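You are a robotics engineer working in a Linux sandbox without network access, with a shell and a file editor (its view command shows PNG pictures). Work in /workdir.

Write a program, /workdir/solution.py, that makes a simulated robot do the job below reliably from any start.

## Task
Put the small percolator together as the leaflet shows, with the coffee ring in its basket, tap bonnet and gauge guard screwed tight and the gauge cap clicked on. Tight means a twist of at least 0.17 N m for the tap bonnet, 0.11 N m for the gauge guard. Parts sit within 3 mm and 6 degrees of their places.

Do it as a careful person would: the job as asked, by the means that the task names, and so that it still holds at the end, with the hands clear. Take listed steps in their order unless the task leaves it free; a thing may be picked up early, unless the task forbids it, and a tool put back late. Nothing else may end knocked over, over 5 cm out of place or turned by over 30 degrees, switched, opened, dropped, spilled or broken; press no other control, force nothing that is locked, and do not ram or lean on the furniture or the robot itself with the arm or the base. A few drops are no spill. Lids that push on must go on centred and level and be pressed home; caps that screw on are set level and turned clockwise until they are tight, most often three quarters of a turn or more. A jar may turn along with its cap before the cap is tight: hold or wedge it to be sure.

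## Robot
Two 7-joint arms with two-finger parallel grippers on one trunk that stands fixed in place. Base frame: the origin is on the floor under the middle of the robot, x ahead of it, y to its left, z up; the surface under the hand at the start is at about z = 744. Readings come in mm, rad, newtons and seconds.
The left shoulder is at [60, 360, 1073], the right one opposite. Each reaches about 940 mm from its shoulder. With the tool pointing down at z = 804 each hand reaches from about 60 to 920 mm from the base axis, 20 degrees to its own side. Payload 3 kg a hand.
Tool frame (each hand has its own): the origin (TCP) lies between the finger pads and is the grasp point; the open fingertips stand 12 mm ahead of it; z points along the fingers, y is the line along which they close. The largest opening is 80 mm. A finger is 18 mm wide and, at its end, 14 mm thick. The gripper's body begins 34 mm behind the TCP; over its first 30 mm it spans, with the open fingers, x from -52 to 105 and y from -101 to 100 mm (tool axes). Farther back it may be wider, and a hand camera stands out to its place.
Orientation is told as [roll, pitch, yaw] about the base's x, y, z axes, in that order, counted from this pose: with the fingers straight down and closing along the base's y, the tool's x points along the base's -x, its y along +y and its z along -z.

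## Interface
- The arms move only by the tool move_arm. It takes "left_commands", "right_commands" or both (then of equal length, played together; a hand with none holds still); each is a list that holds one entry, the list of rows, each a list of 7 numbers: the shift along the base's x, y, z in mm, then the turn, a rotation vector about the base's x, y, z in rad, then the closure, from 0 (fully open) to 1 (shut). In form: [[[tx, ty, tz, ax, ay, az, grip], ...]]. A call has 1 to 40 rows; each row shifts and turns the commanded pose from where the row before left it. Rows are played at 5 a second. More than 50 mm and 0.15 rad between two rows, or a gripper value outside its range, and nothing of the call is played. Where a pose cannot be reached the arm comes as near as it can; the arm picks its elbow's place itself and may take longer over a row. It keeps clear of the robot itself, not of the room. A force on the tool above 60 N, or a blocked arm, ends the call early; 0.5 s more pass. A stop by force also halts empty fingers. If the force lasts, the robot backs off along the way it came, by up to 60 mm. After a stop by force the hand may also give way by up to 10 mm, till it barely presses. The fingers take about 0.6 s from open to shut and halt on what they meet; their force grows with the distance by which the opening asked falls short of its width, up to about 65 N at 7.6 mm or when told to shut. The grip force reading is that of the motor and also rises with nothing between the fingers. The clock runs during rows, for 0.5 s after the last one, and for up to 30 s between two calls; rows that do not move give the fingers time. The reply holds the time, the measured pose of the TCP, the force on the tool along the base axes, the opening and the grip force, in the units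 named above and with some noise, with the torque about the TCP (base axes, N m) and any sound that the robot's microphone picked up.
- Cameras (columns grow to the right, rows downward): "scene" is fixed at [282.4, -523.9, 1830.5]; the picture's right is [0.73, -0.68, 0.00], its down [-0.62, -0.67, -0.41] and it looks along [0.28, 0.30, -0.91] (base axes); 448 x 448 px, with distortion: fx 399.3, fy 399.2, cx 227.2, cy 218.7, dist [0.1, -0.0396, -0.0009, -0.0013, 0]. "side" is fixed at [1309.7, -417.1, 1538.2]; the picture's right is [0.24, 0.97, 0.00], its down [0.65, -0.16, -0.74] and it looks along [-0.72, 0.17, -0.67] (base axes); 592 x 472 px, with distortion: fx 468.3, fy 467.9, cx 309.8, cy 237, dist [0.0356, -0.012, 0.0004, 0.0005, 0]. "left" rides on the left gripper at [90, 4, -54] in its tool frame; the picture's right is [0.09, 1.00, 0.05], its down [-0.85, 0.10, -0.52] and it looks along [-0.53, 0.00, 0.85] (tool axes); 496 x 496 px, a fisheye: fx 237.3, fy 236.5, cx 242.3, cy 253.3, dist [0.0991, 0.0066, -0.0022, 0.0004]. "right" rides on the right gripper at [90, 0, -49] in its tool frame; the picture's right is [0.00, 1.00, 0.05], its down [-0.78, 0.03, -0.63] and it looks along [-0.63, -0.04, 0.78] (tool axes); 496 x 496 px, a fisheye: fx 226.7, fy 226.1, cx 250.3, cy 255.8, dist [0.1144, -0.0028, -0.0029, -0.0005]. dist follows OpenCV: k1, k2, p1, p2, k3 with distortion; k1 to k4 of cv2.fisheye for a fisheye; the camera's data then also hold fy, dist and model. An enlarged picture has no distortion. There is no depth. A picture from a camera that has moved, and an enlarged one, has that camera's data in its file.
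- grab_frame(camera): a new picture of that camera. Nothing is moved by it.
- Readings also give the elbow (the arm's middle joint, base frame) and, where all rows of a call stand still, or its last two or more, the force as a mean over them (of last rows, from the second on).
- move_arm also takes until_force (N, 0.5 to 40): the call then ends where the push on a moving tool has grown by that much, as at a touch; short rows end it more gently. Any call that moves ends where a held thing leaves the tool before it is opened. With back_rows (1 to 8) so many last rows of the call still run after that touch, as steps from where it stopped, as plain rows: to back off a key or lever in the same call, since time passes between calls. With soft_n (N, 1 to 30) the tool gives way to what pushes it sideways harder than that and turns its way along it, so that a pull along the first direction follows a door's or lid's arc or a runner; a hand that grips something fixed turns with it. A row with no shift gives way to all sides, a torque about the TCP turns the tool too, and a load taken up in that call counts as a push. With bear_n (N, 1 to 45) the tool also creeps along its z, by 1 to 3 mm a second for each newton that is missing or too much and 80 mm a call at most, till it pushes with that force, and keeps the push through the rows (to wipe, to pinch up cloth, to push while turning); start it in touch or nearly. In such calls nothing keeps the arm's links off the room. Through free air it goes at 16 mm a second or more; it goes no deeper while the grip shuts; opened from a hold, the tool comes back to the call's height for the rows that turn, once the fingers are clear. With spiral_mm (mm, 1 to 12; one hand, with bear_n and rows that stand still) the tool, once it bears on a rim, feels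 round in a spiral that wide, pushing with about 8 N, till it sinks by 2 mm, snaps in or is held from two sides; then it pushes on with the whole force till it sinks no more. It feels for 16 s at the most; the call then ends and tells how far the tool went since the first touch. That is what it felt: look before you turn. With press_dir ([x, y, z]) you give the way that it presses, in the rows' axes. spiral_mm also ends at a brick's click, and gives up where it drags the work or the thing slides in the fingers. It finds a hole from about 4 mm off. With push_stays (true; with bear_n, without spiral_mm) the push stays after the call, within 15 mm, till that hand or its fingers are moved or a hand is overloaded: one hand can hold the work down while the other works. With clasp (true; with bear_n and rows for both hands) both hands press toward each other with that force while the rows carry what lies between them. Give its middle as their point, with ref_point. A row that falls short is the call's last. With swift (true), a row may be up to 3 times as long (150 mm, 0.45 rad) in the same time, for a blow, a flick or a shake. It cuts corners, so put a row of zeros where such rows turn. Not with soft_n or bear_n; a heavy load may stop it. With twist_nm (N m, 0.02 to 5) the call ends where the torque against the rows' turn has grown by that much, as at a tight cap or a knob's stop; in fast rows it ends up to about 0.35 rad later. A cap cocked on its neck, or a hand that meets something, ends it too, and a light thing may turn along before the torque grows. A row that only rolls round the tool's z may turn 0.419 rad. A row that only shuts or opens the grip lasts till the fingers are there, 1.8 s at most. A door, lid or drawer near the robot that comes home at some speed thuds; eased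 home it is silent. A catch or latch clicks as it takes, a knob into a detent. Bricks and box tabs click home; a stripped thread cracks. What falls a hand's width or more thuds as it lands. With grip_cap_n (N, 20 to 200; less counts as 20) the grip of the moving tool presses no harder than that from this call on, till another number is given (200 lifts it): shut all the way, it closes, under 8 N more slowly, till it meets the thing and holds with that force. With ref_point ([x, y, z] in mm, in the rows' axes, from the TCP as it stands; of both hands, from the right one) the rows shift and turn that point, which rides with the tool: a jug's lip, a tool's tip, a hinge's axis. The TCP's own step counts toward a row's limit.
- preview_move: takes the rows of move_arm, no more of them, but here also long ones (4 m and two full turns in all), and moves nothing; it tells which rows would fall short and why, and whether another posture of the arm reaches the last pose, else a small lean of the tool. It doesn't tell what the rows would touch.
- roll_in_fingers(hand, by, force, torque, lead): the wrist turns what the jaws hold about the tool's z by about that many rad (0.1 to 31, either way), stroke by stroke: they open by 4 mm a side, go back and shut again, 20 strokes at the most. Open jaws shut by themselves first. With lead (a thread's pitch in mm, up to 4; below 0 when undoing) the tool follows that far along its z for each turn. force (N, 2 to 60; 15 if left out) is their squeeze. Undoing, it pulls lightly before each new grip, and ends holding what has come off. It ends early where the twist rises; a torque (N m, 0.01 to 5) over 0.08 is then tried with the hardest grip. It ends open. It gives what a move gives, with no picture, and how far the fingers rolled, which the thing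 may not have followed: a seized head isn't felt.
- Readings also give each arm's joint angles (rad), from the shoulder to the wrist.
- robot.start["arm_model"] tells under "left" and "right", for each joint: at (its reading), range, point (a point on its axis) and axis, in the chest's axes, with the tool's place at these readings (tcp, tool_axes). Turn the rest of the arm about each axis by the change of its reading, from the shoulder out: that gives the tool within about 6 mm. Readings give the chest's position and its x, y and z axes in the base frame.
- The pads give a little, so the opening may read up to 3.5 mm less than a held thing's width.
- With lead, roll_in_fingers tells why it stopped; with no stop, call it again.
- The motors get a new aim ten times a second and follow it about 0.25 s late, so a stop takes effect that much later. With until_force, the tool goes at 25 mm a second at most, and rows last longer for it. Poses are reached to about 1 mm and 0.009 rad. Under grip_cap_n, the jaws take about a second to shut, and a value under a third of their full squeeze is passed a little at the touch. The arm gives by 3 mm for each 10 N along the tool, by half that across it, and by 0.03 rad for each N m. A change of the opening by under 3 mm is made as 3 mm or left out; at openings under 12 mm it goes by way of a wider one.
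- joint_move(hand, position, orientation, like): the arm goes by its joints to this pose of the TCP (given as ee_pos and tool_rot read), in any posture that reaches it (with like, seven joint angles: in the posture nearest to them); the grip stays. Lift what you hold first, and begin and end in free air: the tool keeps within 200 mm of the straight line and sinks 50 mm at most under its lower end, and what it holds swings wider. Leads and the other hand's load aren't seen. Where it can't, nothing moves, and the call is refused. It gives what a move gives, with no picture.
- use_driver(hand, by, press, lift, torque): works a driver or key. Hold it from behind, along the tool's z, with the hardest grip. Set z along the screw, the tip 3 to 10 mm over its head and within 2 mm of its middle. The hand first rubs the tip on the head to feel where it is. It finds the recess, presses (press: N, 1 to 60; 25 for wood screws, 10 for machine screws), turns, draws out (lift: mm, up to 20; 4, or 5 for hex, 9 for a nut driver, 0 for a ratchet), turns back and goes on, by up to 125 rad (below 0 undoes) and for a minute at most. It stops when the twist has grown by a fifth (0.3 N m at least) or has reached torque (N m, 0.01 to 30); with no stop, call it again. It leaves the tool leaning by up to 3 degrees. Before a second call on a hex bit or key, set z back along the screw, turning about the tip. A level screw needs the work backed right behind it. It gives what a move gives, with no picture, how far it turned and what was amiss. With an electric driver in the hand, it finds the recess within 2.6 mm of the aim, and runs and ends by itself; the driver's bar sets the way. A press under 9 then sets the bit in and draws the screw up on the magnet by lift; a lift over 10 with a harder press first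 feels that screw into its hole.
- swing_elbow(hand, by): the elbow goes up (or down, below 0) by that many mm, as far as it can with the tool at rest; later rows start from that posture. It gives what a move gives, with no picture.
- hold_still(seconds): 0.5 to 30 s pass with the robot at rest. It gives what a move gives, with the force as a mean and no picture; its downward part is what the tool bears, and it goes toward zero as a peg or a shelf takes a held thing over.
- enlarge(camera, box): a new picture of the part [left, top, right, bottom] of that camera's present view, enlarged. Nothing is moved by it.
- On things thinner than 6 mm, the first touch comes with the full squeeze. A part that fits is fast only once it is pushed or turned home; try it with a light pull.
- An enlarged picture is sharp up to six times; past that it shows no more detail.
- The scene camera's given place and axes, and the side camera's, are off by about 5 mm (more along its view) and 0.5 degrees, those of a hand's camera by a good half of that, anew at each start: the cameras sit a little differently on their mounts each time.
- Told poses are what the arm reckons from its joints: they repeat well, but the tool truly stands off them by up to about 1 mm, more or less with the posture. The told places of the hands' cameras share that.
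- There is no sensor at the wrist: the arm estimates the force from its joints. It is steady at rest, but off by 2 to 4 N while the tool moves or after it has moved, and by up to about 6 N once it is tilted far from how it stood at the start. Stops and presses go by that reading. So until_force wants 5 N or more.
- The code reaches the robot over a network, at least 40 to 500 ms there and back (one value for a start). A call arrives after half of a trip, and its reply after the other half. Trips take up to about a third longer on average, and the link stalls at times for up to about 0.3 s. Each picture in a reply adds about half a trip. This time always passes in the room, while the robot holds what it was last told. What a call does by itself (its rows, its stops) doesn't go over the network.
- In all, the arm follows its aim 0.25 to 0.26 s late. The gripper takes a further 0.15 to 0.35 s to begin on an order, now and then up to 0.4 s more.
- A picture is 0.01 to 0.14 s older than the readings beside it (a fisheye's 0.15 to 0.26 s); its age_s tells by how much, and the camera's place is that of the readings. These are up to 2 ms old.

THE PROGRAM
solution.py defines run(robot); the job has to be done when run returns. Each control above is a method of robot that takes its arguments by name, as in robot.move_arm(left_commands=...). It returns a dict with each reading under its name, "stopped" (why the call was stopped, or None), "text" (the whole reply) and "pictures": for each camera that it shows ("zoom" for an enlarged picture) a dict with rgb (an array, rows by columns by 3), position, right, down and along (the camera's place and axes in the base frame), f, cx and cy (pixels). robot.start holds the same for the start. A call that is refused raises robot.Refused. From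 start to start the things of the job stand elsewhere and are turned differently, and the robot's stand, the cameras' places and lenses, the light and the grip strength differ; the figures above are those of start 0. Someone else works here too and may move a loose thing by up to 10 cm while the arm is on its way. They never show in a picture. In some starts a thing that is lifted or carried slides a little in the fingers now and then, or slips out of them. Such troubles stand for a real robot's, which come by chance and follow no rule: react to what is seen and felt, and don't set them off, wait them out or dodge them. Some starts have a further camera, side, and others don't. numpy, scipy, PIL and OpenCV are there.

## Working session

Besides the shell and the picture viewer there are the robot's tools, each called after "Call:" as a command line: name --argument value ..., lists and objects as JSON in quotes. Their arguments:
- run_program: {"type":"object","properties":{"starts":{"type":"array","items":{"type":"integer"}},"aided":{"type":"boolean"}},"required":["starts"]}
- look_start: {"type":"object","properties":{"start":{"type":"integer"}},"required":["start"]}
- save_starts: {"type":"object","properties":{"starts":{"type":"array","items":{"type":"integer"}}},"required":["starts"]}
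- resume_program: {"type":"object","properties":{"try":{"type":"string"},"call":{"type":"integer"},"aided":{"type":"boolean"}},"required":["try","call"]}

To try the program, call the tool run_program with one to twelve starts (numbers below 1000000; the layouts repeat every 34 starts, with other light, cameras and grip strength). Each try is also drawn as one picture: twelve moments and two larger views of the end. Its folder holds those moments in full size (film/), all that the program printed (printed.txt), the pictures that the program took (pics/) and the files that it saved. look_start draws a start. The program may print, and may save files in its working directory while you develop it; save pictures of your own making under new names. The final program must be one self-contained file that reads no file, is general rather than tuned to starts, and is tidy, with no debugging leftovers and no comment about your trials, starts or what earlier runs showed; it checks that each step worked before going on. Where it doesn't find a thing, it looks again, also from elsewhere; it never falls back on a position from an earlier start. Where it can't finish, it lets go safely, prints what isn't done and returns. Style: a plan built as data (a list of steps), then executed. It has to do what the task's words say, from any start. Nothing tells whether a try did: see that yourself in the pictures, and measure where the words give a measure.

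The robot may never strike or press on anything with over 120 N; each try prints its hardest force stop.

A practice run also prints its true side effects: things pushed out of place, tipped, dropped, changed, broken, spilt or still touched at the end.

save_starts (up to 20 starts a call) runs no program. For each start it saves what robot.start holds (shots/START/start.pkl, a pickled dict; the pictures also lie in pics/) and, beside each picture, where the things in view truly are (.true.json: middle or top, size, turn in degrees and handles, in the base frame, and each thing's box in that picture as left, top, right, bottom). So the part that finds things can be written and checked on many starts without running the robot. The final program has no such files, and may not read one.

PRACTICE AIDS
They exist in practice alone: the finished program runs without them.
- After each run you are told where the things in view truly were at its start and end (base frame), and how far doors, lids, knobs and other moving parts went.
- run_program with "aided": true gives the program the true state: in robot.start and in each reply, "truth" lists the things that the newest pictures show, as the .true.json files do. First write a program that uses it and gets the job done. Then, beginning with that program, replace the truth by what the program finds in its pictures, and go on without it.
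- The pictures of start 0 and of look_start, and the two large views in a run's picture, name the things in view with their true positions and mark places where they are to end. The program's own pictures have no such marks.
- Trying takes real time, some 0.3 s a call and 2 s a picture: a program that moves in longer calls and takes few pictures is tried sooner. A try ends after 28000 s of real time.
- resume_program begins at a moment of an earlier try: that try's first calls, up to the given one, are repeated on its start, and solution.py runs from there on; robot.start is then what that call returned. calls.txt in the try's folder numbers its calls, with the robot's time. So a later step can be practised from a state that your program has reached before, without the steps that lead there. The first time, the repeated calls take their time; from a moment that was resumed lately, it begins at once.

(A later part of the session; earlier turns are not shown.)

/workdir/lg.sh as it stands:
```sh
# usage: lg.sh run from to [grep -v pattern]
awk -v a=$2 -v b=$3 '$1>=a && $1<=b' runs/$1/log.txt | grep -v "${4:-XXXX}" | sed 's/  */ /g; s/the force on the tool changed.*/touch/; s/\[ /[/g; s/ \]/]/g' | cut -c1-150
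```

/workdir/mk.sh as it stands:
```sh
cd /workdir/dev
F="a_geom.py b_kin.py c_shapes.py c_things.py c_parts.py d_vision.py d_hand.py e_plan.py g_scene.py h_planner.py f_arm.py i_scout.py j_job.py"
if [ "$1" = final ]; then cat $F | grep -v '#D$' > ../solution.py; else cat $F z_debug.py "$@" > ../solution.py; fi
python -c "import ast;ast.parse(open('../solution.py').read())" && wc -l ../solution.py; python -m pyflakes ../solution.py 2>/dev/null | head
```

Call:
run_program --starts '[3001,3002,3003,3004,3005,3006]'

```text
start 3001: the program ran to its end; ended at 1276 s after 756 calls; force stops 0; side effects: none; picture: runs/078_start3001/film.png
truly, at the start (base frame, mm): pump stem middle [731.0, -142.0, 813.0], turned -84.0 degrees; stem spring middle [673.0, -162.0, 746.0], turned -134.0 degrees; coffee basket middle [698.0, -6.0, 762.0], turned 90.0 degrees; coffee filter ring middle [507.0, -521.0, 747.0], turned -29.0 degrees; spreader plate middle [590.0, -106.0, 746.0], turned 1.0 degrees; percolator lid middle [563.0, -682.0, 761.0], turned 36.0 degrees; tap seat cup middle [714.0, -93.0, 757.0], turned 5.0 degrees; tap spring middle [745.0, -106.0, 745.0], turned 47.0 degrees; sight tube middle [605.0, -552.0, 801.0], turned -123.0 degrees; tap bonnet middle [568.0, 66.0, 754.0], turned 86.0 degrees; gauge guard middle [657.0, -565.0, 800.0], turned 162.0 degrees; gauge cap middle [410.0, -647.0, 750.0], turned 82.0 degrees; basket tray middle [652.0, -47.0, 740.0], turned -97.0 degrees; small percolator middle [692.0, -357.0, 846.0], turned -73.0 degrees; lid tray middle [546.0, -608.0, 746.0], turned -120.0 degrees
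truly, at the end (base frame, mm): pump stem middle [717.0, -350.0, 870.0], turned -84.0 degrees; stem spring middle [716.0, -350.0, 874.0], turned -133.0 degrees; coffee basket middle [717.0, -350.0, 907.0], turned 92.0 degrees; coffee filter ring middle [717.0, -351.0, 894.0], turned -74.0 degrees; spreader plate middle [717.0, -350.0, 933.0], turned 1.0 degrees; percolator lid middle [718.0, -351.0, 974.0], turned 35.0 degrees; tap seat cup middle [593.0, -388.0, 827.0], turned 14.0 degrees; tap spring middle [593.0, -388.0, 831.0], turned -162.0 degrees; sight tube middle [670.0, -459.0, 887.0], turned -123.0 degrees; tap bonnet middle [593.0, -388.0, 851.0], turned -165.0 degrees; gauge guard middle [671.0, -459.0, 878.0], turned -151.0 degrees; gauge cap middle [671.0, -459.0, 945.0], turned 65.0 degrees; lid tray middle [547.0, -608.0, 746.0], turned -120.0 degrees

start 3002: the program ran to its end; ended at 1304 s after 641 calls; force stops 0; side effects: none; picture: runs/078_start3002/film.png
truly, at the start (base frame, mm): pump stem middle [744.0, 17.0, 827.0], turned -106.0 degrees; stem spring middle [584.0, 214.0, 760.0], turned -16.0 degrees; coffee basket middle [768.0, 152.0, 776.0], turned -159.0 degrees; coffee filter ring middle [570.0, -365.0, 761.0], turned -153.0 degrees; spreader plate middle [613.0, 82.0, 760.0], turned -17.0 degrees; percolator lid middle [623.0, -530.0, 775.0], turned 41.0 degrees; tap seat cup middle [493.0, 192.0, 767.0], turned 26.0 degrees; tap spring middle [696.0, 40.0, 759.0], turned 113.0 degrees; sight tube middle [650.0, -366.0, 815.0], turned 47.0 degrees; tap bonnet middle [662.0, 182.0, 768.0], turned -30.0 degrees; gauge guard middle [736.0, -409.0, 814.0], turned -32.0 degrees; gauge cap middle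 [502.0, -475.0, 764.0], turned 142.0 degrees; small percolator middle [703.0, -178.0, 860.0], turned -99.0 degrees; lid tray middle [606.0, -465.0, 760.0], turned -112.0 degrees; basket tray middle [686.0, 126.0, 754.0], turned -108.0 degrees
truly, at the end (base frame, mm): pump stem middle [729.0, -183.0, 885.0], turned -107.0 degrees; stem spring middle [729.0, -183.0, 889.0], turned -17.0 degrees; coffee basket middle [729.0, -183.0, 921.0], turned -175.0 degrees; coffee filter ring middle [729.0, -182.0, 909.0], turned 134.0 degrees; spreader plate middle [729.0, -182.0, 948.0], turned -17.0 degrees; percolator lid middle [728.0, -182.0, 989.0], turned 40.0 degrees; tap seat cup middle [601.0, -162.0, 841.0], turned 70.0 degrees; tap spring middle [601.0, -161.0, 845.0], turned 112.0 degrees; sight tube middle [638.0, -259.0, 901.0], turned 48.0 degrees; tap bonnet middle [601.0, -161.0, 865.0], turned 165.0 degrees; gauge guard middle [639.0, -260.0, 893.0], turned -47.0 degrees; gauge cap middle [639.0, -260.0, 959.0], turned 142.0 degrees

start 3003: the program ran to its end; ended at 1101 s after 628 calls; force stops 0; side effects: none; picture: runs/078_start3003/film.png
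truly, at the start (base frame, mm): pump stem middle [785.0, -86.0, 821.0], turned -3.0 degrees; stem spring middle [732.0, -104.0, 754.0], turned 165.0 degrees; coffee basket middle [759.0, 70.0, 771.0], turned 19.0 degrees; coffee filter ring middle [544.0, -497.0, 755.0], turned -165.0 degrees; spreader plate middle [634.0, -24.0, 754.0], turned 173.0 degrees; percolator lid middle [636.0, -641.0, 770.0], turned 3.0 degrees; tap seat cup middle [728.0, -22.0, 765.0], turned 26.0 degrees; tap spring middle [662.0, 82.0, 753.0], turned 41.0 degrees; sight tube middle [641.0, -518.0, 810.0], turned -92.0 degrees; tap bonnet middle [608.0, 77.0, 774.0], turned -102.0 degrees; gauge guard middle [715.0, -498.0, 809.0], turned -2.0 degrees; gauge cap middle [507.0, -620.0, 758.0], turned -45.0 degrees; small percolator middle [647.0, -252.0, 855.0], turned -124.0 degrees
truly, at the end (base frame, mm): pump stem middle [665.0, -264.0, 879.0], turned -2.0 degrees; stem spring middle [665.0, -265.0, 883.0], turned 170.0 degrees; coffee basket middle [666.0, -265.0, 915.0], turned 21.0 degrees; coffee filter ring middle [665.0, -266.0, 903.0], turned -179.0 degrees; spreader plate middle [665.0, -265.0, 942.0], turned 174.0 degrees; percolator lid middle [663.0, -264.0, 983.0], turned -2.0 degrees; tap seat cup middle [555.0, -195.0, 835.0], turned 13.0 degrees; tap spring middle [556.0, -194.0, 839.0], turned 131.0 degrees; sight tube middle [551.0, -300.0, 896.0], turned -91.0 degrees; tap bonnet middle [555.0, -194.0, 859.0], turned -116.0 degrees; gauge guard middle [551.0, -300.0, 887.0], turned 12.0 degrees; gauge cap middle [551.0, -300.0, 953.0], turned -45.0 degrees; lid tray middle [605.0, -588.0, 754.0], turned -96.0 degrees

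start 3004: the program ran to its end; ended at 1053 s after 618 calls; force stops 0; side effects: none; picture: runs/078_start3004/film.png
truly, at the start (base frame, mm): pump stem middle [686.0, 118.0, 812.0], turned 107.0 degrees; stem spring middle [634.0, 125.0, 745.0], turned 75.0 degrees; coffee basket middle [648.0, 242.0, 761.0], turned 26.0 degrees; coffee filter ring middle [561.0, -397.0, 746.0], turned -83.0 degrees; spreader plate middle [527.0, 159.0, 745.0], turned 109.0 degrees; percolator lid middle [715.0, -453.0, 760.0], turned 81.0 degrees; tap seat cup middle [464.0, 319.0, 756.0], turned 53.0 degrees; tap spring middle [497.0, 319.0, 744.0], turned 85.0 degrees; sight tube middle [663.0, -345.0, 800.0], turned -49.0 degrees; tap bonnet middle [500.0, 260.0, 753.0], turned 26.0 degrees; gauge guard middle [707.0, -320.0, 799.0], turned -123.0 degrees; gauge cap middle [563.0, -557.0, 749.0], turned -94.0 degrees; basket tray middle [592.0, 198.0, 739.0], turned -87.0 degrees; small percolator middle [705.0, -124.0, 845.0], turned -45.0 degrees; lid tray middle [657.0, -449.0, 745.0], turned -77.0 degrees
truly, at the end (base frame, mm): pump stem middle [722.0, -110.0, 870.0], turned 105.0 degrees; stem spring middle [723.0, -109.0, 874.0], turned 39.0 degrees; coffee basket middle [722.0, -110.0, 906.0], turned 25.0 degrees; coffee filter ring middle [722.0, -108.0, 894.0], turned -2.0 degrees; spreader plate middle [722.0, -110.0, 933.0], turned 107.0 degrees; percolator lid middle [722.0, -110.0, 973.0], turned 78.0 degrees; tap seat cup middle [628.0, -199.0, 826.0], turned 47.0 degrees; tap spring middle [628.0, -199.0, 830.0], turned -172.0 degrees; sight tube middle [729.0, -229.0, 886.0], turned -34.0 degrees; tap bonnet middle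 [628.0, -199.0, 850.0], turned -167.0 degrees; gauge guard middle [729.0, -228.0, 877.0], turned -66.0 degrees; gauge cap middle [729.0, -228.0, 944.0], turned -47.0 degrees

start 3005: the program ran to its end; ended at 1367 s after 719 calls; force stops 0; side effects: none; picture: runs/078_start3005/film.png
truly, at the start (base frame, mm): pump stem middle [641.0, 105.0, 815.0], turned 56.0 degrees; stem spring middle [600.0, 66.0, 748.0], turned 83.0 degrees; coffee basket middle [563.0, 219.0, 765.0], turned 123.0 degrees; coffee filter ring middle [609.0, -348.0, 749.0], turned -93.0 degrees; spreader plate middle [500.0, 80.0, 748.0], turned -155.0 degrees; percolator lid middle [734.0, -437.0, 764.0], turned -130.0 degrees; tap seat cup middle [675.0, 242.0, 756.0], turned -57.0 degrees; tap spring middle [466.0, 311.0, 743.0], turned 15.0 degrees; sight tube middle [734.0, -298.0, 804.0], turned 144.0 degrees; tap bonnet middle [372.0, 217.0, 758.0], turned -26.0 degrees; gauge guard middle [763.0, -293.0, 803.0], turned -63.0 degrees; gauge cap middle [609.0, -475.0, 752.0], turned 100.0 degrees; small percolator middle [638.0, -110.0, 849.0], turned -113.0 degrees; basket tray middle [525.0, 151.0, 742.0], turned -68.0 degrees; lid tray middle [709.0, -418.0, 748.0], turned -80.0 degrees; percolator leaflet middle [837.0, 241.0, 869.0], turned -65.0 degrees
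truly, at the end (base frame, mm): pump stem middle [654.0, -117.0, 873.0], turned 60.0 degrees; stem spring middle [655.0, -117.0, 877.0], turned 83.0 degrees; coffee basket middle [654.0, -117.0, 910.0], turned 127.0 degrees; coffee filter ring middle [654.0, -116.0, 897.0], turned 138.0 degrees; spreader plate middle [654.0, -117.0, 936.0], turned -151.0 degrees; percolator lid middle [653.0, -117.0, 977.0], turned -126.0 degrees; tap seat cup middle [531.0, -74.0, 831.0], turned -66.0 degrees; tap spring middle [532.0, -74.0, 835.0], turned 47.0 degrees; sight tube middle [552.0, -177.0, 890.0], turned 150.0 degrees; tap bonnet middle [532.0, -74.0, 853.0], turned -176.0 degrees; gauge guard middle [552.0, -177.0, 881.0], turned -63.0 degrees; gauge cap middle [552.0, -177.0, 948.0], turned 101.0 degrees

start 3006: the program ran to its end; ended at 1325 s after 679 calls; force stops 0; side effects: none; picture: runs/078_start3006/film.png
truly, at the start (base frame, mm): pump stem middle [570.0, 200.0, 821.0], turned -84.0 degrees; stem spring middle [603.0, 199.0, 754.0], turned 131.0 degrees; coffee basket middle [507.0, 321.0, 771.0], turned -167.0 degrees; coffee filter ring middle [488.0, -237.0, 755.0], turned 163.0 degrees; spreader plate middle [424.0, 182.0, 754.0], turned -165.0 degrees; percolator lid middle [630.0, -339.0, 770.0], turned 32.0 degrees; tap seat cup middle [519.0, 202.0, 765.0], turned 114.0 degrees; tap spring middle [393.0, 84.0, 749.0], turned 125.0 degrees; sight tube middle [602.0, -214.0, 810.0], turned -107.0 degrees; tap bonnet middle [394.0, 296.0, 762.0], turned -180.0 degrees; gauge guard middle [636.0, -195.0, 809.0], turned 24.0 degrees; gauge cap middle [459.0, -315.0, 758.0], turned 10.0 degrees; basket tray middle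 [462.0, 261.0, 748.0], turned -77.0 degrees; percolator leaflet middle [845.0, 307.0, 875.0], turned -76.0 degrees; small percolator middle [616.0, 3.0, 855.0], turned -36.0 degrees; lid tray middle [573.0, -295.0, 754.0], turned -85.0 degrees
truly, at the end (base frame, mm): pump stem middle [633.0, 23.0, 879.0], turned -81.0 degrees; stem spring middle [634.0, 23.0, 883.0], turned 136.0 degrees; coffee basket middle [633.0, 22.0, 916.0], turned -169.0 degrees; coffee filter ring middle [634.0, 21.0, 903.0], turned 137.0 degrees; spreader plate middle [633.0, 22.0, 942.0], turned -162.0 degrees; percolator lid middle [633.0, 22.0, 983.0], turned 37.0 degrees; tap seat cup middle [562.0, -86.0, 835.0], turned 160.0 degrees; tap spring middle [562.0, -86.0, 839.0], turned 70.0 degrees; sight tube middle [667.0, -91.0, 896.0], turned -92.0 degrees; tap bonnet middle [561.0, -86.0, 859.0], turned -101.0 degrees; gauge guard middle [667.0, -91.0, 887.0], turned 68.0 degrees; gauge cap middle [667.0, -91.0, 953.0], turned 70.0 degrees
```

```bash
cd /workdir; for r in runs/078*; do echo $r; cat $r/printed.txt | cut -c1-200; done; ls runs/078_start3005 runs/078_start3005/film
```

```text
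runs/078_start3001
runs/078_start3002
runs/078_start3003
runs/078_start3004
runs/078_start3005
runs/078_start3006
runs/078_start3005:
calls.txt
film
film.png
pics
printed.txt
solution.py

runs/078_start3005/film:
00_0s.png
01_36s.png
02_102s.png
03_146s.png
04_215s.png
05_310s.png
06_482s.png
07_680s.png
08_847s.png
09_994s.png
10_1225s.png
11_1367s.png
```

View /workdir/runs/078_start3005/film.png

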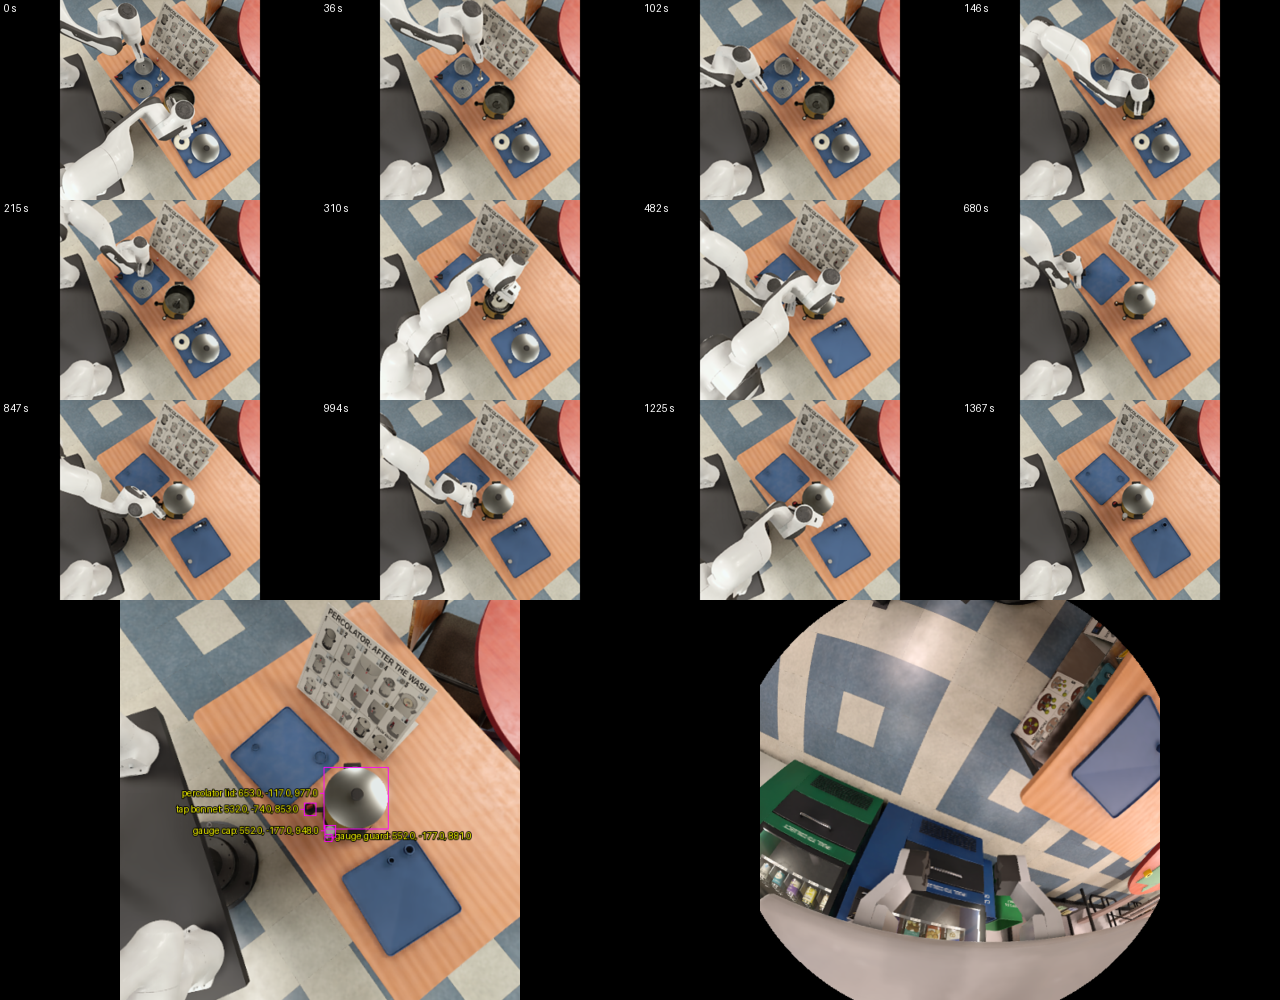

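Call:
run_program --starts '[3007,3008,3009,3010,3011,3012]'

```text
start 3007: the program ran to its end; ended at 1027 s after 644 calls; force stops 0; side effects: none; picture: runs/079_start3007/film.png
truly, at the start (base frame, mm): pump stem middle [752.0, 236.0, 817.0], turned 164.0 degrees; stem spring middle [683.0, 225.0, 750.0], turned -146.0 degrees; coffee basket middle [732.0, 366.0, 767.0], turned 178.0 degrees; coffee filter ring middle [663.0, -207.0, 751.0], turned 148.0 degrees; spreader plate middle [600.0, 266.0, 750.0], turned 76.0 degrees; percolator lid middle [768.0, -322.0, 766.0], turned 48.0 degrees; tap seat cup middle [634.0, 409.0, 761.0], turned 164.0 degrees; tap spring middle [605.0, 395.0, 749.0], turned -158.0 degrees; sight tube middle [759.0, -167.0, 806.0], turned 27.0 degrees; tap bonnet middle [549.0, 403.0, 760.0], turned -50.0 degrees; gauge guard middle [829.0, -160.0, 805.0], turned -38.0 degrees; gauge cap middle [622.0, -292.0, 754.0], turned -16.0 degrees; basket tray middle [664.0, 323.0, 744.0], turned -91.0 degrees
truly, at the end (base frame, mm): pump stem middle [786.0, 15.0, 875.0], turned 150.0 degrees; stem spring middle [786.0, 15.0, 879.0], turned 128.0 degrees; coffee basket middle [785.0, 16.0, 911.0], turned 163.0 degrees; coffee filter ring middle [786.0, 15.0, 899.0], turned 134.0 degrees; spreader plate middle [785.0, 15.0, 938.0], turned 61.0 degrees; percolator lid middle [785.0, 16.0, 979.0], turned 33.0 degrees; tap seat cup middle [656.0, 16.0, 831.0], turned 150.0 degrees; tap spring middle [656.0, 16.0, 835.0], turned 10.0 degrees; sight tube middle [708.0, -75.0, 892.0], turned 27.0 degrees; tap bonnet middle [656.0, 17.0, 855.0], turned -134.0 degrees; gauge guard middle [709.0, -75.0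, 883.0], turned -47.0 degrees; gauge cap middle [709.0, -75.0, 949.0], turned -17.0 degrees

start 3008: the program ran to its end; ended at 1084 s after 674 calls; force stops 0; side effects: none; picture: runs/079_start3008/film.png
truly, at the start (base frame, mm): pump stem middle [549.0, 118.0, 822.0], turned -55.0 degrees; stem spring middle [382.0, 234.0, 755.0], turned -76.0 degrees; coffee basket middle [483.0, 268.0, 772.0], turned 99.0 degrees; coffee filter ring middle [440.0, -320.0, 756.0], turned 51.0 degrees; spreader plate middle [400.0, 136.0, 755.0], turned -35.0 degrees; percolator lid middle [585.0, -396.0, 771.0], turned 84.0 degrees; tap seat cup middle [391.0, 288.0, 766.0], turned 30.0 degrees; tap spring middle [341.0, 243.0, 754.0], turned 33.0 degrees; sight tube middle [535.0, -271.0, 811.0], turned 27.0 degrees; tap bonnet middle [344.0, 281.0, 763.0], turned -176.0 degrees; gauge guard middle [625.0, -270.0, 810.0], turned 145.0 degrees; gauge cap middle [420.0, -484.0, 759.0], turned -104.0 degrees; small percolator middle [581.0, -81.0, 856.0], turned -96.0 degrees; percolator leaflet middle [793.0, 253.0, 876.0], turned -93.0 degrees; basket tray middle [451.0, 193.0, 749.0], turned -84.0 degrees; lid tray middle [534.0, -378.0, 755.0], turned -85.0 degrees
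truly, at the end (base frame, mm): pump stem middle [627.0, -110.0, 880.0], turned -70.0 degrees; stem spring middle [627.0, -109.0, 884.0], turned -92.0 degrees; coffee basket middle [627.0, -110.0, 917.0], turned 84.0 degrees; coffee filter ring middle [627.0, -110.0, 904.0], turned 44.0 degrees; spreader plate middle [626.0, -110.0, 943.0], turned -50.0 degrees; percolator lid middle [625.0, -110.0, 984.0], turned 68.0 degrees; tap seat cup middle [506.0, -61.0, 836.0], turned 150.0 degrees; tap spring middle [506.0, -61.0, 840.0], turned 153.0 degrees; sight tube middle [521.0, -165.0, 897.0], turned 27.0 degrees; tap bonnet middle [506.0, -61.0, 860.0], turned -135.0 degrees; gauge guard middle [522.0, -165.0, 888.0], turned 114.0 degrees; gauge cap middle [522.0, -165.0, 955.0], turned -101.0 degrees
Not quite done: the gauge guard was not felt to be tight.

start 3009: the program ran to its end; ended at 1408 s after 738 calls; force stops 0; side effects: none; picture: runs/079_start3009/film.png
truly, at the start (base frame, mm): pump stem middle [738.0, 148.0, 820.0], turned 48.0 degrees; stem spring middle [667.0, 106.0, 753.0], turned 72.0 degrees; coffee basket middle [661.0, 231.0, 769.0], turned -77.0 degrees; coffee filter ring middle [632.0, -411.0, 754.0], turned 44.0 degrees; spreader plate middle [559.0, 126.0, 753.0], turned -115.0 degrees; percolator lid middle [764.0, -483.0, 768.0], turned 125.0 degrees; tap seat cup middle [551.0, 302.0, 764.0], turned -116.0 degrees; tap spring middle [519.0, 310.0, 752.0], turned 135.0 degrees; sight tube middle [717.0, -376.0, 808.0], turned 138.0 degrees; tap bonnet middle [553.0, 231.0, 761.0], turned -2.0 degrees; gauge guard middle [793.0, -332.0, 807.0], turned -152.0 degrees; gauge cap middle [598.0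, -530.0, 757.0], turned -106.0 degrees; small percolator middle [713.0, -179.0, 853.0], turned -95.0 degrees; basket tray middle [619.0, 186.0, 747.0], turned -88.0 degrees; lid tray middle [711.0, -465.0, 753.0], turned -85.0 degrees
truly, at the end (base frame, mm): pump stem middle [749.0, -187.0, 878.0], turned 57.0 degrees; stem spring middle [750.0, -188.0, 882.0], turned 78.0 degrees; coffee basket middle [750.0, -187.0, 914.0], turned -84.0 degrees; coffee filter ring middle [747.0, -190.0, 902.0], turned 53.0 degrees; spreader plate middle [749.0, -187.0, 941.0], turned -119.0 degrees; percolator lid middle [748.0, -187.0, 981.0], turned 124.0 degrees; tap seat cup middle [619.0, -197.0, 834.0], turned -149.0 degrees; sight tube middle [678.0, -284.0, 894.0], turned 138.0 degrees; tap bonnet middle [619.0, -196.0, 858.0], turned 148.0 degrees; gauge guard middle [678.0, -284.0, 885.0], turned 149.0 degrees; gauge cap middle [678.0, -284.0, 952.0], turned -75.0 degrees
Not quite done: the coffee ring is not seen to lie in the middle.

start 3010: the program ran to its end; ended at 1107 s after 717 calls; force stops 0; side effects: none; picture: runs/079_start3010/film.png
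truly, at the start (base frame, mm): pump stem middle [757.0, 156.0, 826.0], turned 113.0 degrees; stem spring middle [607.0, 302.0, 759.0], turned -150.0 degrees; coffee basket middle [709.0, 289.0, 776.0], turned 103.0 degrees; coffee filter ring middle [516.0, -355.0, 760.0], turned -59.0 degrees; spreader plate middle [604.0, 180.0, 759.0], turned 44.0 degrees; percolator lid middle [645.0, -439.0, 775.0], turned -22.0 degrees; tap seat cup middle [693.0, 169.0, 770.0], turned -52.0 degrees; tap spring middle [492.0, 239.0, 754.0], turned -29.0 degrees; sight tube middle [601.0, -295.0, 815.0], turned -4.0 degrees; tap bonnet middle [542.0, 348.0, 769.0], turned 25.0 degrees; gauge guard middle [687.0, -294.0, 814.0], turned 111.0 degrees; gauge cap middle [479.0, -473.0, 763.0], turned -161.0 degrees; small percolator middle [621.0, -85.0, 860.0], turned -143.0 degrees; basket tray middle [665.0, 240.0, 753.0], turned -89.0 degrees; lid tray middle [592.0, -399.0, 759.0], turned -87.0 degrees
truly, at the end (base frame, mm): pump stem middle [635.0, -105.0, 884.0], turned 116.0 degrees; stem spring middle [635.0, -105.0, 888.0], turned -148.0 degrees; coffee basket middle [635.0, -106.0, 920.0], turned 106.0 degrees; coffee filter ring middle [635.0, -106.0, 908.0], turned -42.0 degrees; spreader plate middle [635.0, -105.0, 947.0], turned 47.0 degrees; percolator lid middle [634.0, -106.0, 988.0], turned -19.0 degrees; tap seat cup middle [551.0, -7.0, 840.0], turned -64.0 degrees; tap spring middle [551.0, -7.0, 844.0], turned 95.0 degrees; sight tube middle [516.0, -105.0, 901.0], turned -3.0 degrees; tap bonnet middle [551.0, -6.0, 864.0], turned 77.0 degrees; gauge guard middle [516.0, -105.0, 892.0], turned 98.0 degrees; gauge cap middle [516.0, -105.0, 958.0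], turned -163.0 degrees

start 3011: the program ran to its end; ended at 1047 s after 650 calls; force stops 0; side effects: none; picture: runs/079_start3011/film.png
truly, at the start (base frame, mm): pump stem middle [794.0, 68.0, 812.0], turned 96.0 degrees; stem spring middle [738.0, -5.0, 745.0], turned 95.0 degrees; coffee basket middle [714.0, 171.0, 761.0], turned -76.0 degrees; coffee filter ring middle [606.0, -471.0, 746.0], turned -18.0 degrees; spreader plate middle [626.0, 31.0, 745.0], turned 170.0 degrees; percolator lid middle [745.0, -563.0, 760.0], turned -177.0 degrees; tap seat cup middle [831.0, 208.0, 752.0], turned 95.0 degrees; tap spring middle [603.0, 160.0, 744.0], turned 128.0 degrees; sight tube middle [679.0, -417.0, 800.0], turned -16.0 degrees; tap bonnet middle [552.0, 179.0, 765.0], turned -104.0 degrees; gauge guard middle [778.0, -407.0, 799.0], turned 105.0 degrees; gauge cap middle [602.0, -615.0, 749.0], turned -76.0 degrees; small percolator middle [678.0, -182.0, 845.0], turned -111.0 degrees; basket tray middle [673.0, 102.0, 739.0], turned -85.0 degrees
truly, at the end (base frame, mm): pump stem middle [694.0, -194.0, 870.0], turned 107.0 degrees; coffee basket middle [694.0, -193.0, 906.0], turned -64.0 degrees; coffee filter ring middle [693.0, -193.0, 893.0], turned -63.0 degrees; spreader plate middle [694.0, -193.0, 932.0], turned 178.0 degrees; percolator lid middle [692.0, -193.0, 973.0], turned -174.0 degrees; tap seat cup middle [567.0, -162.0, 826.0], turned 84.0 degrees; tap spring middle [567.0, -162.0, 830.0], turned -32.0 degrees; sight tube middle [596.0, -263.0, 886.0], turned -16.0 degrees; tap bonnet middle [567.0, -162.0, 850.0], turned -83.0 degrees; gauge guard middle [596.0, -263.0, 877.0], turned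 97.0 degrees; gauge cap middle [596.0, -263.0, 944.0], turned -76.0 degrees

start 3012: the program ran to its end; ended at 1284 s after 774 calls; force stops 0; side effects: none; picture: runs/079_start3012/film.png
truly, at the start (base frame, mm): pump stem middle [767.0, 5.0, 818.0], turned 159.0 degrees; stem spring middle [704.0, 0.0, 751.0], turned 7.0 degrees; coffee basket middle [742.0, 160.0, 767.0], turned -171.0 degrees; coffee filter ring middle [591.0, -448.0, 752.0], turned 141.0 degrees; spreader plate middle [612.0, 49.0, 751.0], turned -66.0 degrees; percolator lid middle [676.0, -587.0, 766.0], turned 54.0 degrees; tap seat cup middle [597.0, 242.0, 758.0], turned 1.0 degrees; tap spring middle [522.0, -58.0, 746.0], turned -129.0 degrees; sight tube middle [693.0, -453.0, 806.0], turned 10.0 degrees; tap bonnet middle [555.0, 154.0, 771.0], turned 178.0 degrees; gauge guard middle [768.0, -447.0, 805.0], turned 48.0 degrees; gauge cap middle [520.0, -542.0, 755.0], turned -56.0 degrees; small percolator middle [656.0, -179.0, 851.0], turned -141.0 degrees; basket tray middle [673.0, 87.0, 745.0], turned -88.0 degrees
truly, at the end (base frame, mm): pump stem middle [669.0, -198.0, 876.0], turned 161.0 degrees; stem spring middle [669.0, -198.0, 880.0], turned 12.0 degrees; coffee basket middle [669.0, -197.0, 912.0], turned -168.0 degrees; coffee filter ring middle [669.0, -197.0, 900.0], turned -118.0 degrees; spreader plate middle [668.0, -197.0, 939.0], turned -63.0 degrees; percolator lid middle [667.0, -198.0, 979.0], turned 56.0 degrees; tap seat cup middle [581.0, -101.0, 833.0], turned -3.0 degrees; tap spring middle [581.0, -102.0, 837.0], turned 158.0 degrees; sight tube middle [549.0, -202.0, 892.0], turned 10.0 degrees; tap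 bonnet middle [581.0, -101.0, 856.0], turned -164.0 degrees; gauge guard middle [549.0, -201.0, 883.0], turned 50.0 degrees; gauge cap middle [549.0, -201.0, 950.0], turned -61.0 degrees
```

```bash
cd /workdir && sh mk.sh
```

```text
2539 ../solution.py
```

Call:
run_program --starts '[3008,3009]' --aided true

```text
start 3008: the program ran to its end; ended at 267 s after 207 calls; force stops 0; side effects: none; picture: runs/080_start3008/film.png
truly, at the start (base frame, mm): pump stem middle [549.0, 118.0, 822.0], turned -55.0 degrees; stem spring middle [382.0, 234.0, 755.0], turned -76.0 degrees; coffee basket middle [483.0, 268.0, 772.0], turned 99.0 degrees; coffee filter ring middle [440.0, -320.0, 756.0], turned 51.0 degrees; spreader plate middle [400.0, 136.0, 755.0], turned -35.0 degrees; percolator lid middle [585.0, -396.0, 771.0], turned 84.0 degrees; tap seat cup middle [391.0, 288.0, 766.0], turned 30.0 degrees; tap spring middle [341.0, 243.0, 754.0], turned 33.0 degrees; sight tube middle [535.0, -271.0, 811.0], turned 27.0 degrees; tap bonnet middle [344.0, 281.0, 763.0], turned -176.0 degrees; gauge guard middle [625.0, -270.0, 810.0], turned 145.0 degrees; gauge cap middle [420.0, -484.0, 759.0], turned -104.0 degrees; small percolator middle [581.0, -81.0, 856.0], turned -96.0 degrees; percolator leaflet middle [793.0, 253.0, 876.0], turned -93.0 degrees; basket tray middle [451.0, 193.0, 749.0], turned -84.0 degrees; lid tray middle [534.0, -378.0, 755.0], turned -85.0 degrees
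truly, at the end (base frame, mm): pump stem middle [608.0, -84.0, 880.0], turned -54.0 degrees; stem spring middle [608.0, -84.0, 884.0], turned -76.0 degrees; coffee basket middle [483.0, 268.0, 772.0], turned 99.0 degrees; coffee filter ring middle [440.0, -320.0, 756.0], turned 51.0 degrees; spreader plate middle [400.0, 136.0, 755.0], turned -35.0 degrees; percolator lid middle [585.0, -396.0, 771.0], turned 84.0 degrees; tap seat cup middle [391.0, 288.0, 766.0], turned 30.0 degrees; tap spring middle [341.0, 243.0, 754.0], turned 33.0 degrees; sight tube middle [535.0, -271.0, 811.0], turned 27.0 degrees; tap bonnet middle [344.0, 281.0, 763.0], turned -176.0 degrees; gauge guard middle [625.0, -270.0, 810.0], turned 145.0 degrees; gauge cap middle [420.0, -484.0, 759.0], turned -104.0 degrees
Stopped: the stem spring was not found. Not done: fit stem spring, fit basket, fit coffee ring, slide coffee ring, fit spreader plate, fit lid, fit seat cup, plumb seat cup, fit tap spring, fit bonnet, screw bonnet, fit gauge guard, screw gauge guard, fit sight tube, fit gauge cap

start 3009: the program ran to its end; ended at 980 s after 596 calls; force stops 0; side effects: none; picture: runs/080_start3009/film.png
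truly, at the start (base frame, mm): pump stem middle [738.0, 148.0, 820.0], turned 48.0 degrees; stem spring middle [667.0, 106.0, 753.0], turned 72.0 degrees; coffee basket middle [661.0, 231.0, 769.0], turned -77.0 degrees; coffee filter ring middle [632.0, -411.0, 754.0], turned 44.0 degrees; spreader plate middle [559.0, 126.0, 753.0], turned -115.0 degrees; percolator lid middle [764.0, -483.0, 768.0], turned 125.0 degrees; tap seat cup middle [551.0, 302.0, 764.0], turned -116.0 degrees; tap spring middle [519.0, 310.0, 752.0], turned 135.0 degrees; sight tube middle [717.0, -376.0, 808.0], turned 138.0 degrees; tap bonnet middle [553.0, 231.0, 761.0], turned -2.0 degrees; gauge guard middle [793.0, -332.0, 807.0], turned -152.0 degrees; gauge cap middle [598.0, -530.0, 757.0], turned -106.0 degrees; small percolator middle [713.0, -179.0, 853.0], turned -95.0 degrees; basket tray middle [619.0, 186.0, 747.0], turned -88.0 degrees; lid tray middle [711.0, -465.0, 753.0], turned -85.0 degrees
truly, at the end (base frame, mm): pump stem middle [733.0, -183.0, 878.0], turned 50.0 degrees; stem spring middle [732.0, -183.0, 882.0], turned 91.0 degrees; coffee basket middle [733.0, -183.0, 914.0], turned -119.0 degrees; coffee filter ring middle [733.0, -184.0, 902.0], turned -44.0 degrees; spreader plate middle [733.0, -184.0, 941.0], turned -113.0 degrees; percolator lid middle [732.0, -183.0, 981.0], turned 127.0 degrees; tap seat cup middle [603.0, -178.0, 834.0], turned -147.0 degrees; sight tube middle [652.0, -271.0, 894.0], turned 138.0 degrees; tap bonnet middle [603.0, -177.0, 858.0], turned 153.0 degrees; gauge guard middle [652.0, -270.0, 885.0], turned -167.0 degrees; gauge cap middle [652.0, -270.0, 952.0], turned -91.0 degrees
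```

```bash
cd /workdir && sh lg.sh 080_start3008 40 110 "refine\|suspect\|examine\|tray" | cut -c1-200 | head -70; ls runs/079_start3008/pics | head -5; ls runs/079_start3008/pics | wc -l
```

```text
 40 40 level 0.57 1544 percolator m 0.57 s 1.00 d [0. 0. 0.] lean 0.0 err [-2. 0.2 0.5] #26
 46 40 FIND bonnet [447.61 192.81 743.51] 300
 46 40 travel left [340.15 81.1 978.51] [45. 0. 0.]
 50 46 STEP fit pump stem
 50 46 plan left direct [-30. 0. 0.] [-30. 0. -0.] 3.95
 51 53 travel left [547.73 117.92 929.64] [-30. 0. 0.]
 55 57 plan left direct [-30. 0. 0.] [-30. 0. -0.] 0.94
 57 61 at pump stem m 0.64 s 0.83 d [0.3 -0. -0.3] lean 0.0 err [0.5 -0.1 -0.1] #38
 58 64 shut gap 9.0 miss [-0.24 0.65 0.]
 59 64 held pump stem m 0.61 s 0.82 d [0.4 0.2 0.1] lean 0.3 err [0.7 -0.6 -0.1] #39
 61 69 travel left [607.63 -84.7 1012.58] [-30. -0. -0.]
 63 73 held pump stem m 0.60 s 1.00 d [-0.1 -0.2 -0.5] lean 0.7 err [0.4 -0.3 -0.7] #40
 65 73 pot percolator m 0.57 s 0.90 d [0.1 0.8 -0.5] lean 0.0 err [-1.5 -0.7 0.] #41
 65 73 travel left [608.52 -84.36 970.6] [-30. 0. -1.]
 67 75 held pump stem m 0.59 s 1.00 d [-0.5 -0. 0.8] lean 0.3 err [-0.5 -0.4 -0.1] #42
 67 75 pot percolator m 0.60 s 0.23 d [-0.2 0. 1.1] lean 0.0 err [-1.7 -0.7 1.1] #43
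 69 80 lowered to 61.12 floor 59.5 off [-0.13 -0.48] F [0.2 -0.6 3.]
 70 80 held pump stem m 0.45 s 0.76 d [0. -0. 0.2] lean 0.3 err [-0.5 -0.2 0.5] #44
 70 80 TRUE [1.33 0.16 62.] tilt 0 yaw -54.0 pot [609.34 -83.98 743.] -96.0
 73 83 trails 0.57 pump stem m 0.23 s 1.00 d [-2.9 1.6 -0.2] lean 3.4 err [-3.5 1.7 34.8] #45
 75 83 pot percolator m 0.55 s 0.93 d [0.3 -0.2 -0.3] lean 0.0 err [-1.4 -0.9 0.8] #46
 75 83 inspect pump stem m 0.52 s 0.84 d [-0.2 -0.1 -0.2] lean 0.5 err [-0.6 -0.2 0.7] #47
 75 83 off [0.23 0.16 -0.05] 0.52
 75 83 TRUE [1.33 0.16 62.] tilt 0 yaw -54.0 pot [609.34 -83.98 743.] -96.0
 75 83 STEP fit stem spring
 75 83 plan left direct [-30. 0. 0.] [-30. 0. -0.] 10.75
 76 86 travel left [379.62 233.97 928.51] [-30. 0. 0.]
 81 91 travel left [379.62 233.97 823.51] [-30. 0. 0.]
 85 93 plan left direct [-30. 0. 0.] [-30. 0. -0.] 7.51
 87 99 at stem spring m 0.67 s 1.00 d [-0.2 0.2 0.4] lean 0.0 err [-0.4 -0.2 0.3] #57
 88 101 shut gap 18.3 miss [-0.39 0.33 0.]
 89 101 held stem spring m 0.65 s 1.00 d [0.4 0.1 0.] lean 0.3 err [-0. -0.3 0.1] #58
 90 103 travel left [607.78 -84.22 1019.9] [-30. -0. 0.]
 92 107 held stem spring m 0.65 s 1.00 d [0.3 -0. -0.2] lean 0.3 err [0.5 0. 0.2] #59
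 94 107 pot percolator m 0.54 s 0.91 d [-0.1 0. -0.6] lean 0.0 err [-1.5 -0.9 0.2] #60
 94 107 travel left [607.43 -83.98 977.46] [-30. -0. 0.]
 96 108 held stem spring m 0.61 s 1.00 d [0.2 0. -0.1] lean 0.4 err [0.5 -0.1 -0.5] #61
 96 108 pot percolator m 0.65 s 0.07 d [-0.3 0.1 0.6] lean 0.0 err [-1.8 -0.7 0.8] #62
 96 108 onto pump stem m 0.60 s 0.59 d [0.1 -0. -0.2] lean 0.1 err [-1.3 -0.2 0.4] #63
 97 116 lowered to 179.34 floor 179.16 off [0.3 -0.17] F [0. 0.3 1.5]
 98 116 held stem spring m 0.58 s 0.79 d [-0.2 -0.1 0.] lean 0.7 err [-0.2 0.3 -0.3] #64
 98 116 TRUE [2.33 0.27 180.] tilt 0 yaw -76.0 pot [609.34 -83.98 743.] -96.0
 101 119 trails 0.04 stem spring m 0.09 s 1.00 d [-3.5 -2.9 -0.2] lean 0.3 err [-4.7 -2.1 79.7] #65
 103 119 pot percolator m 0.50 s 0.94 d [0.8 -0.3 0.2] lean 0.0 err [-1.1 -1. 0.9] #66
 103 119 inspect stem spring m 0.35 s 0.70 d [-0.1 0.1 -0.6] lean 0.0 err [-0.2 -0.3 0.3] #67
 103 119 off [0.09 -0.05 -0.21] 0.04
 103 119 TRUE [1.33 0.16 133.] tilt 0 yaw -76.0 pot [609.34 -83.98 743.] -96.0
 106 121 pot percolator m 0.48 s 0.93 d [-0.3 0.2 -0.6] lean 0.0 err [-1.4 -0.8 0.4] #68
 106 121 inspect stem spring m 0.37 s 0.60 d [0.1 -0.2 4.] lean 0.6 err [-0.1 -0.2 4.3] #69
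 106 121 off [-0.12 0.23 3.97] 0.65
 106 121 TRUE [1.33 0.16 133.] tilt 0 yaw -76.0 pot [609.34 -83.98 743.] -96.0
 106 121 NOT SEATED
 106 121 FIND stem spring [607.91 -84.35 876.93] 180.0
 106 121 travel left [614.9 -91.85 978.51] [-30. 0. 0.]
 109 127 travel left [665.05 20.61 1078.51] [-120. 0. 0.]
000_left.json
000_left.png
000_right.json
000_right.png
000_scene.json
570
```

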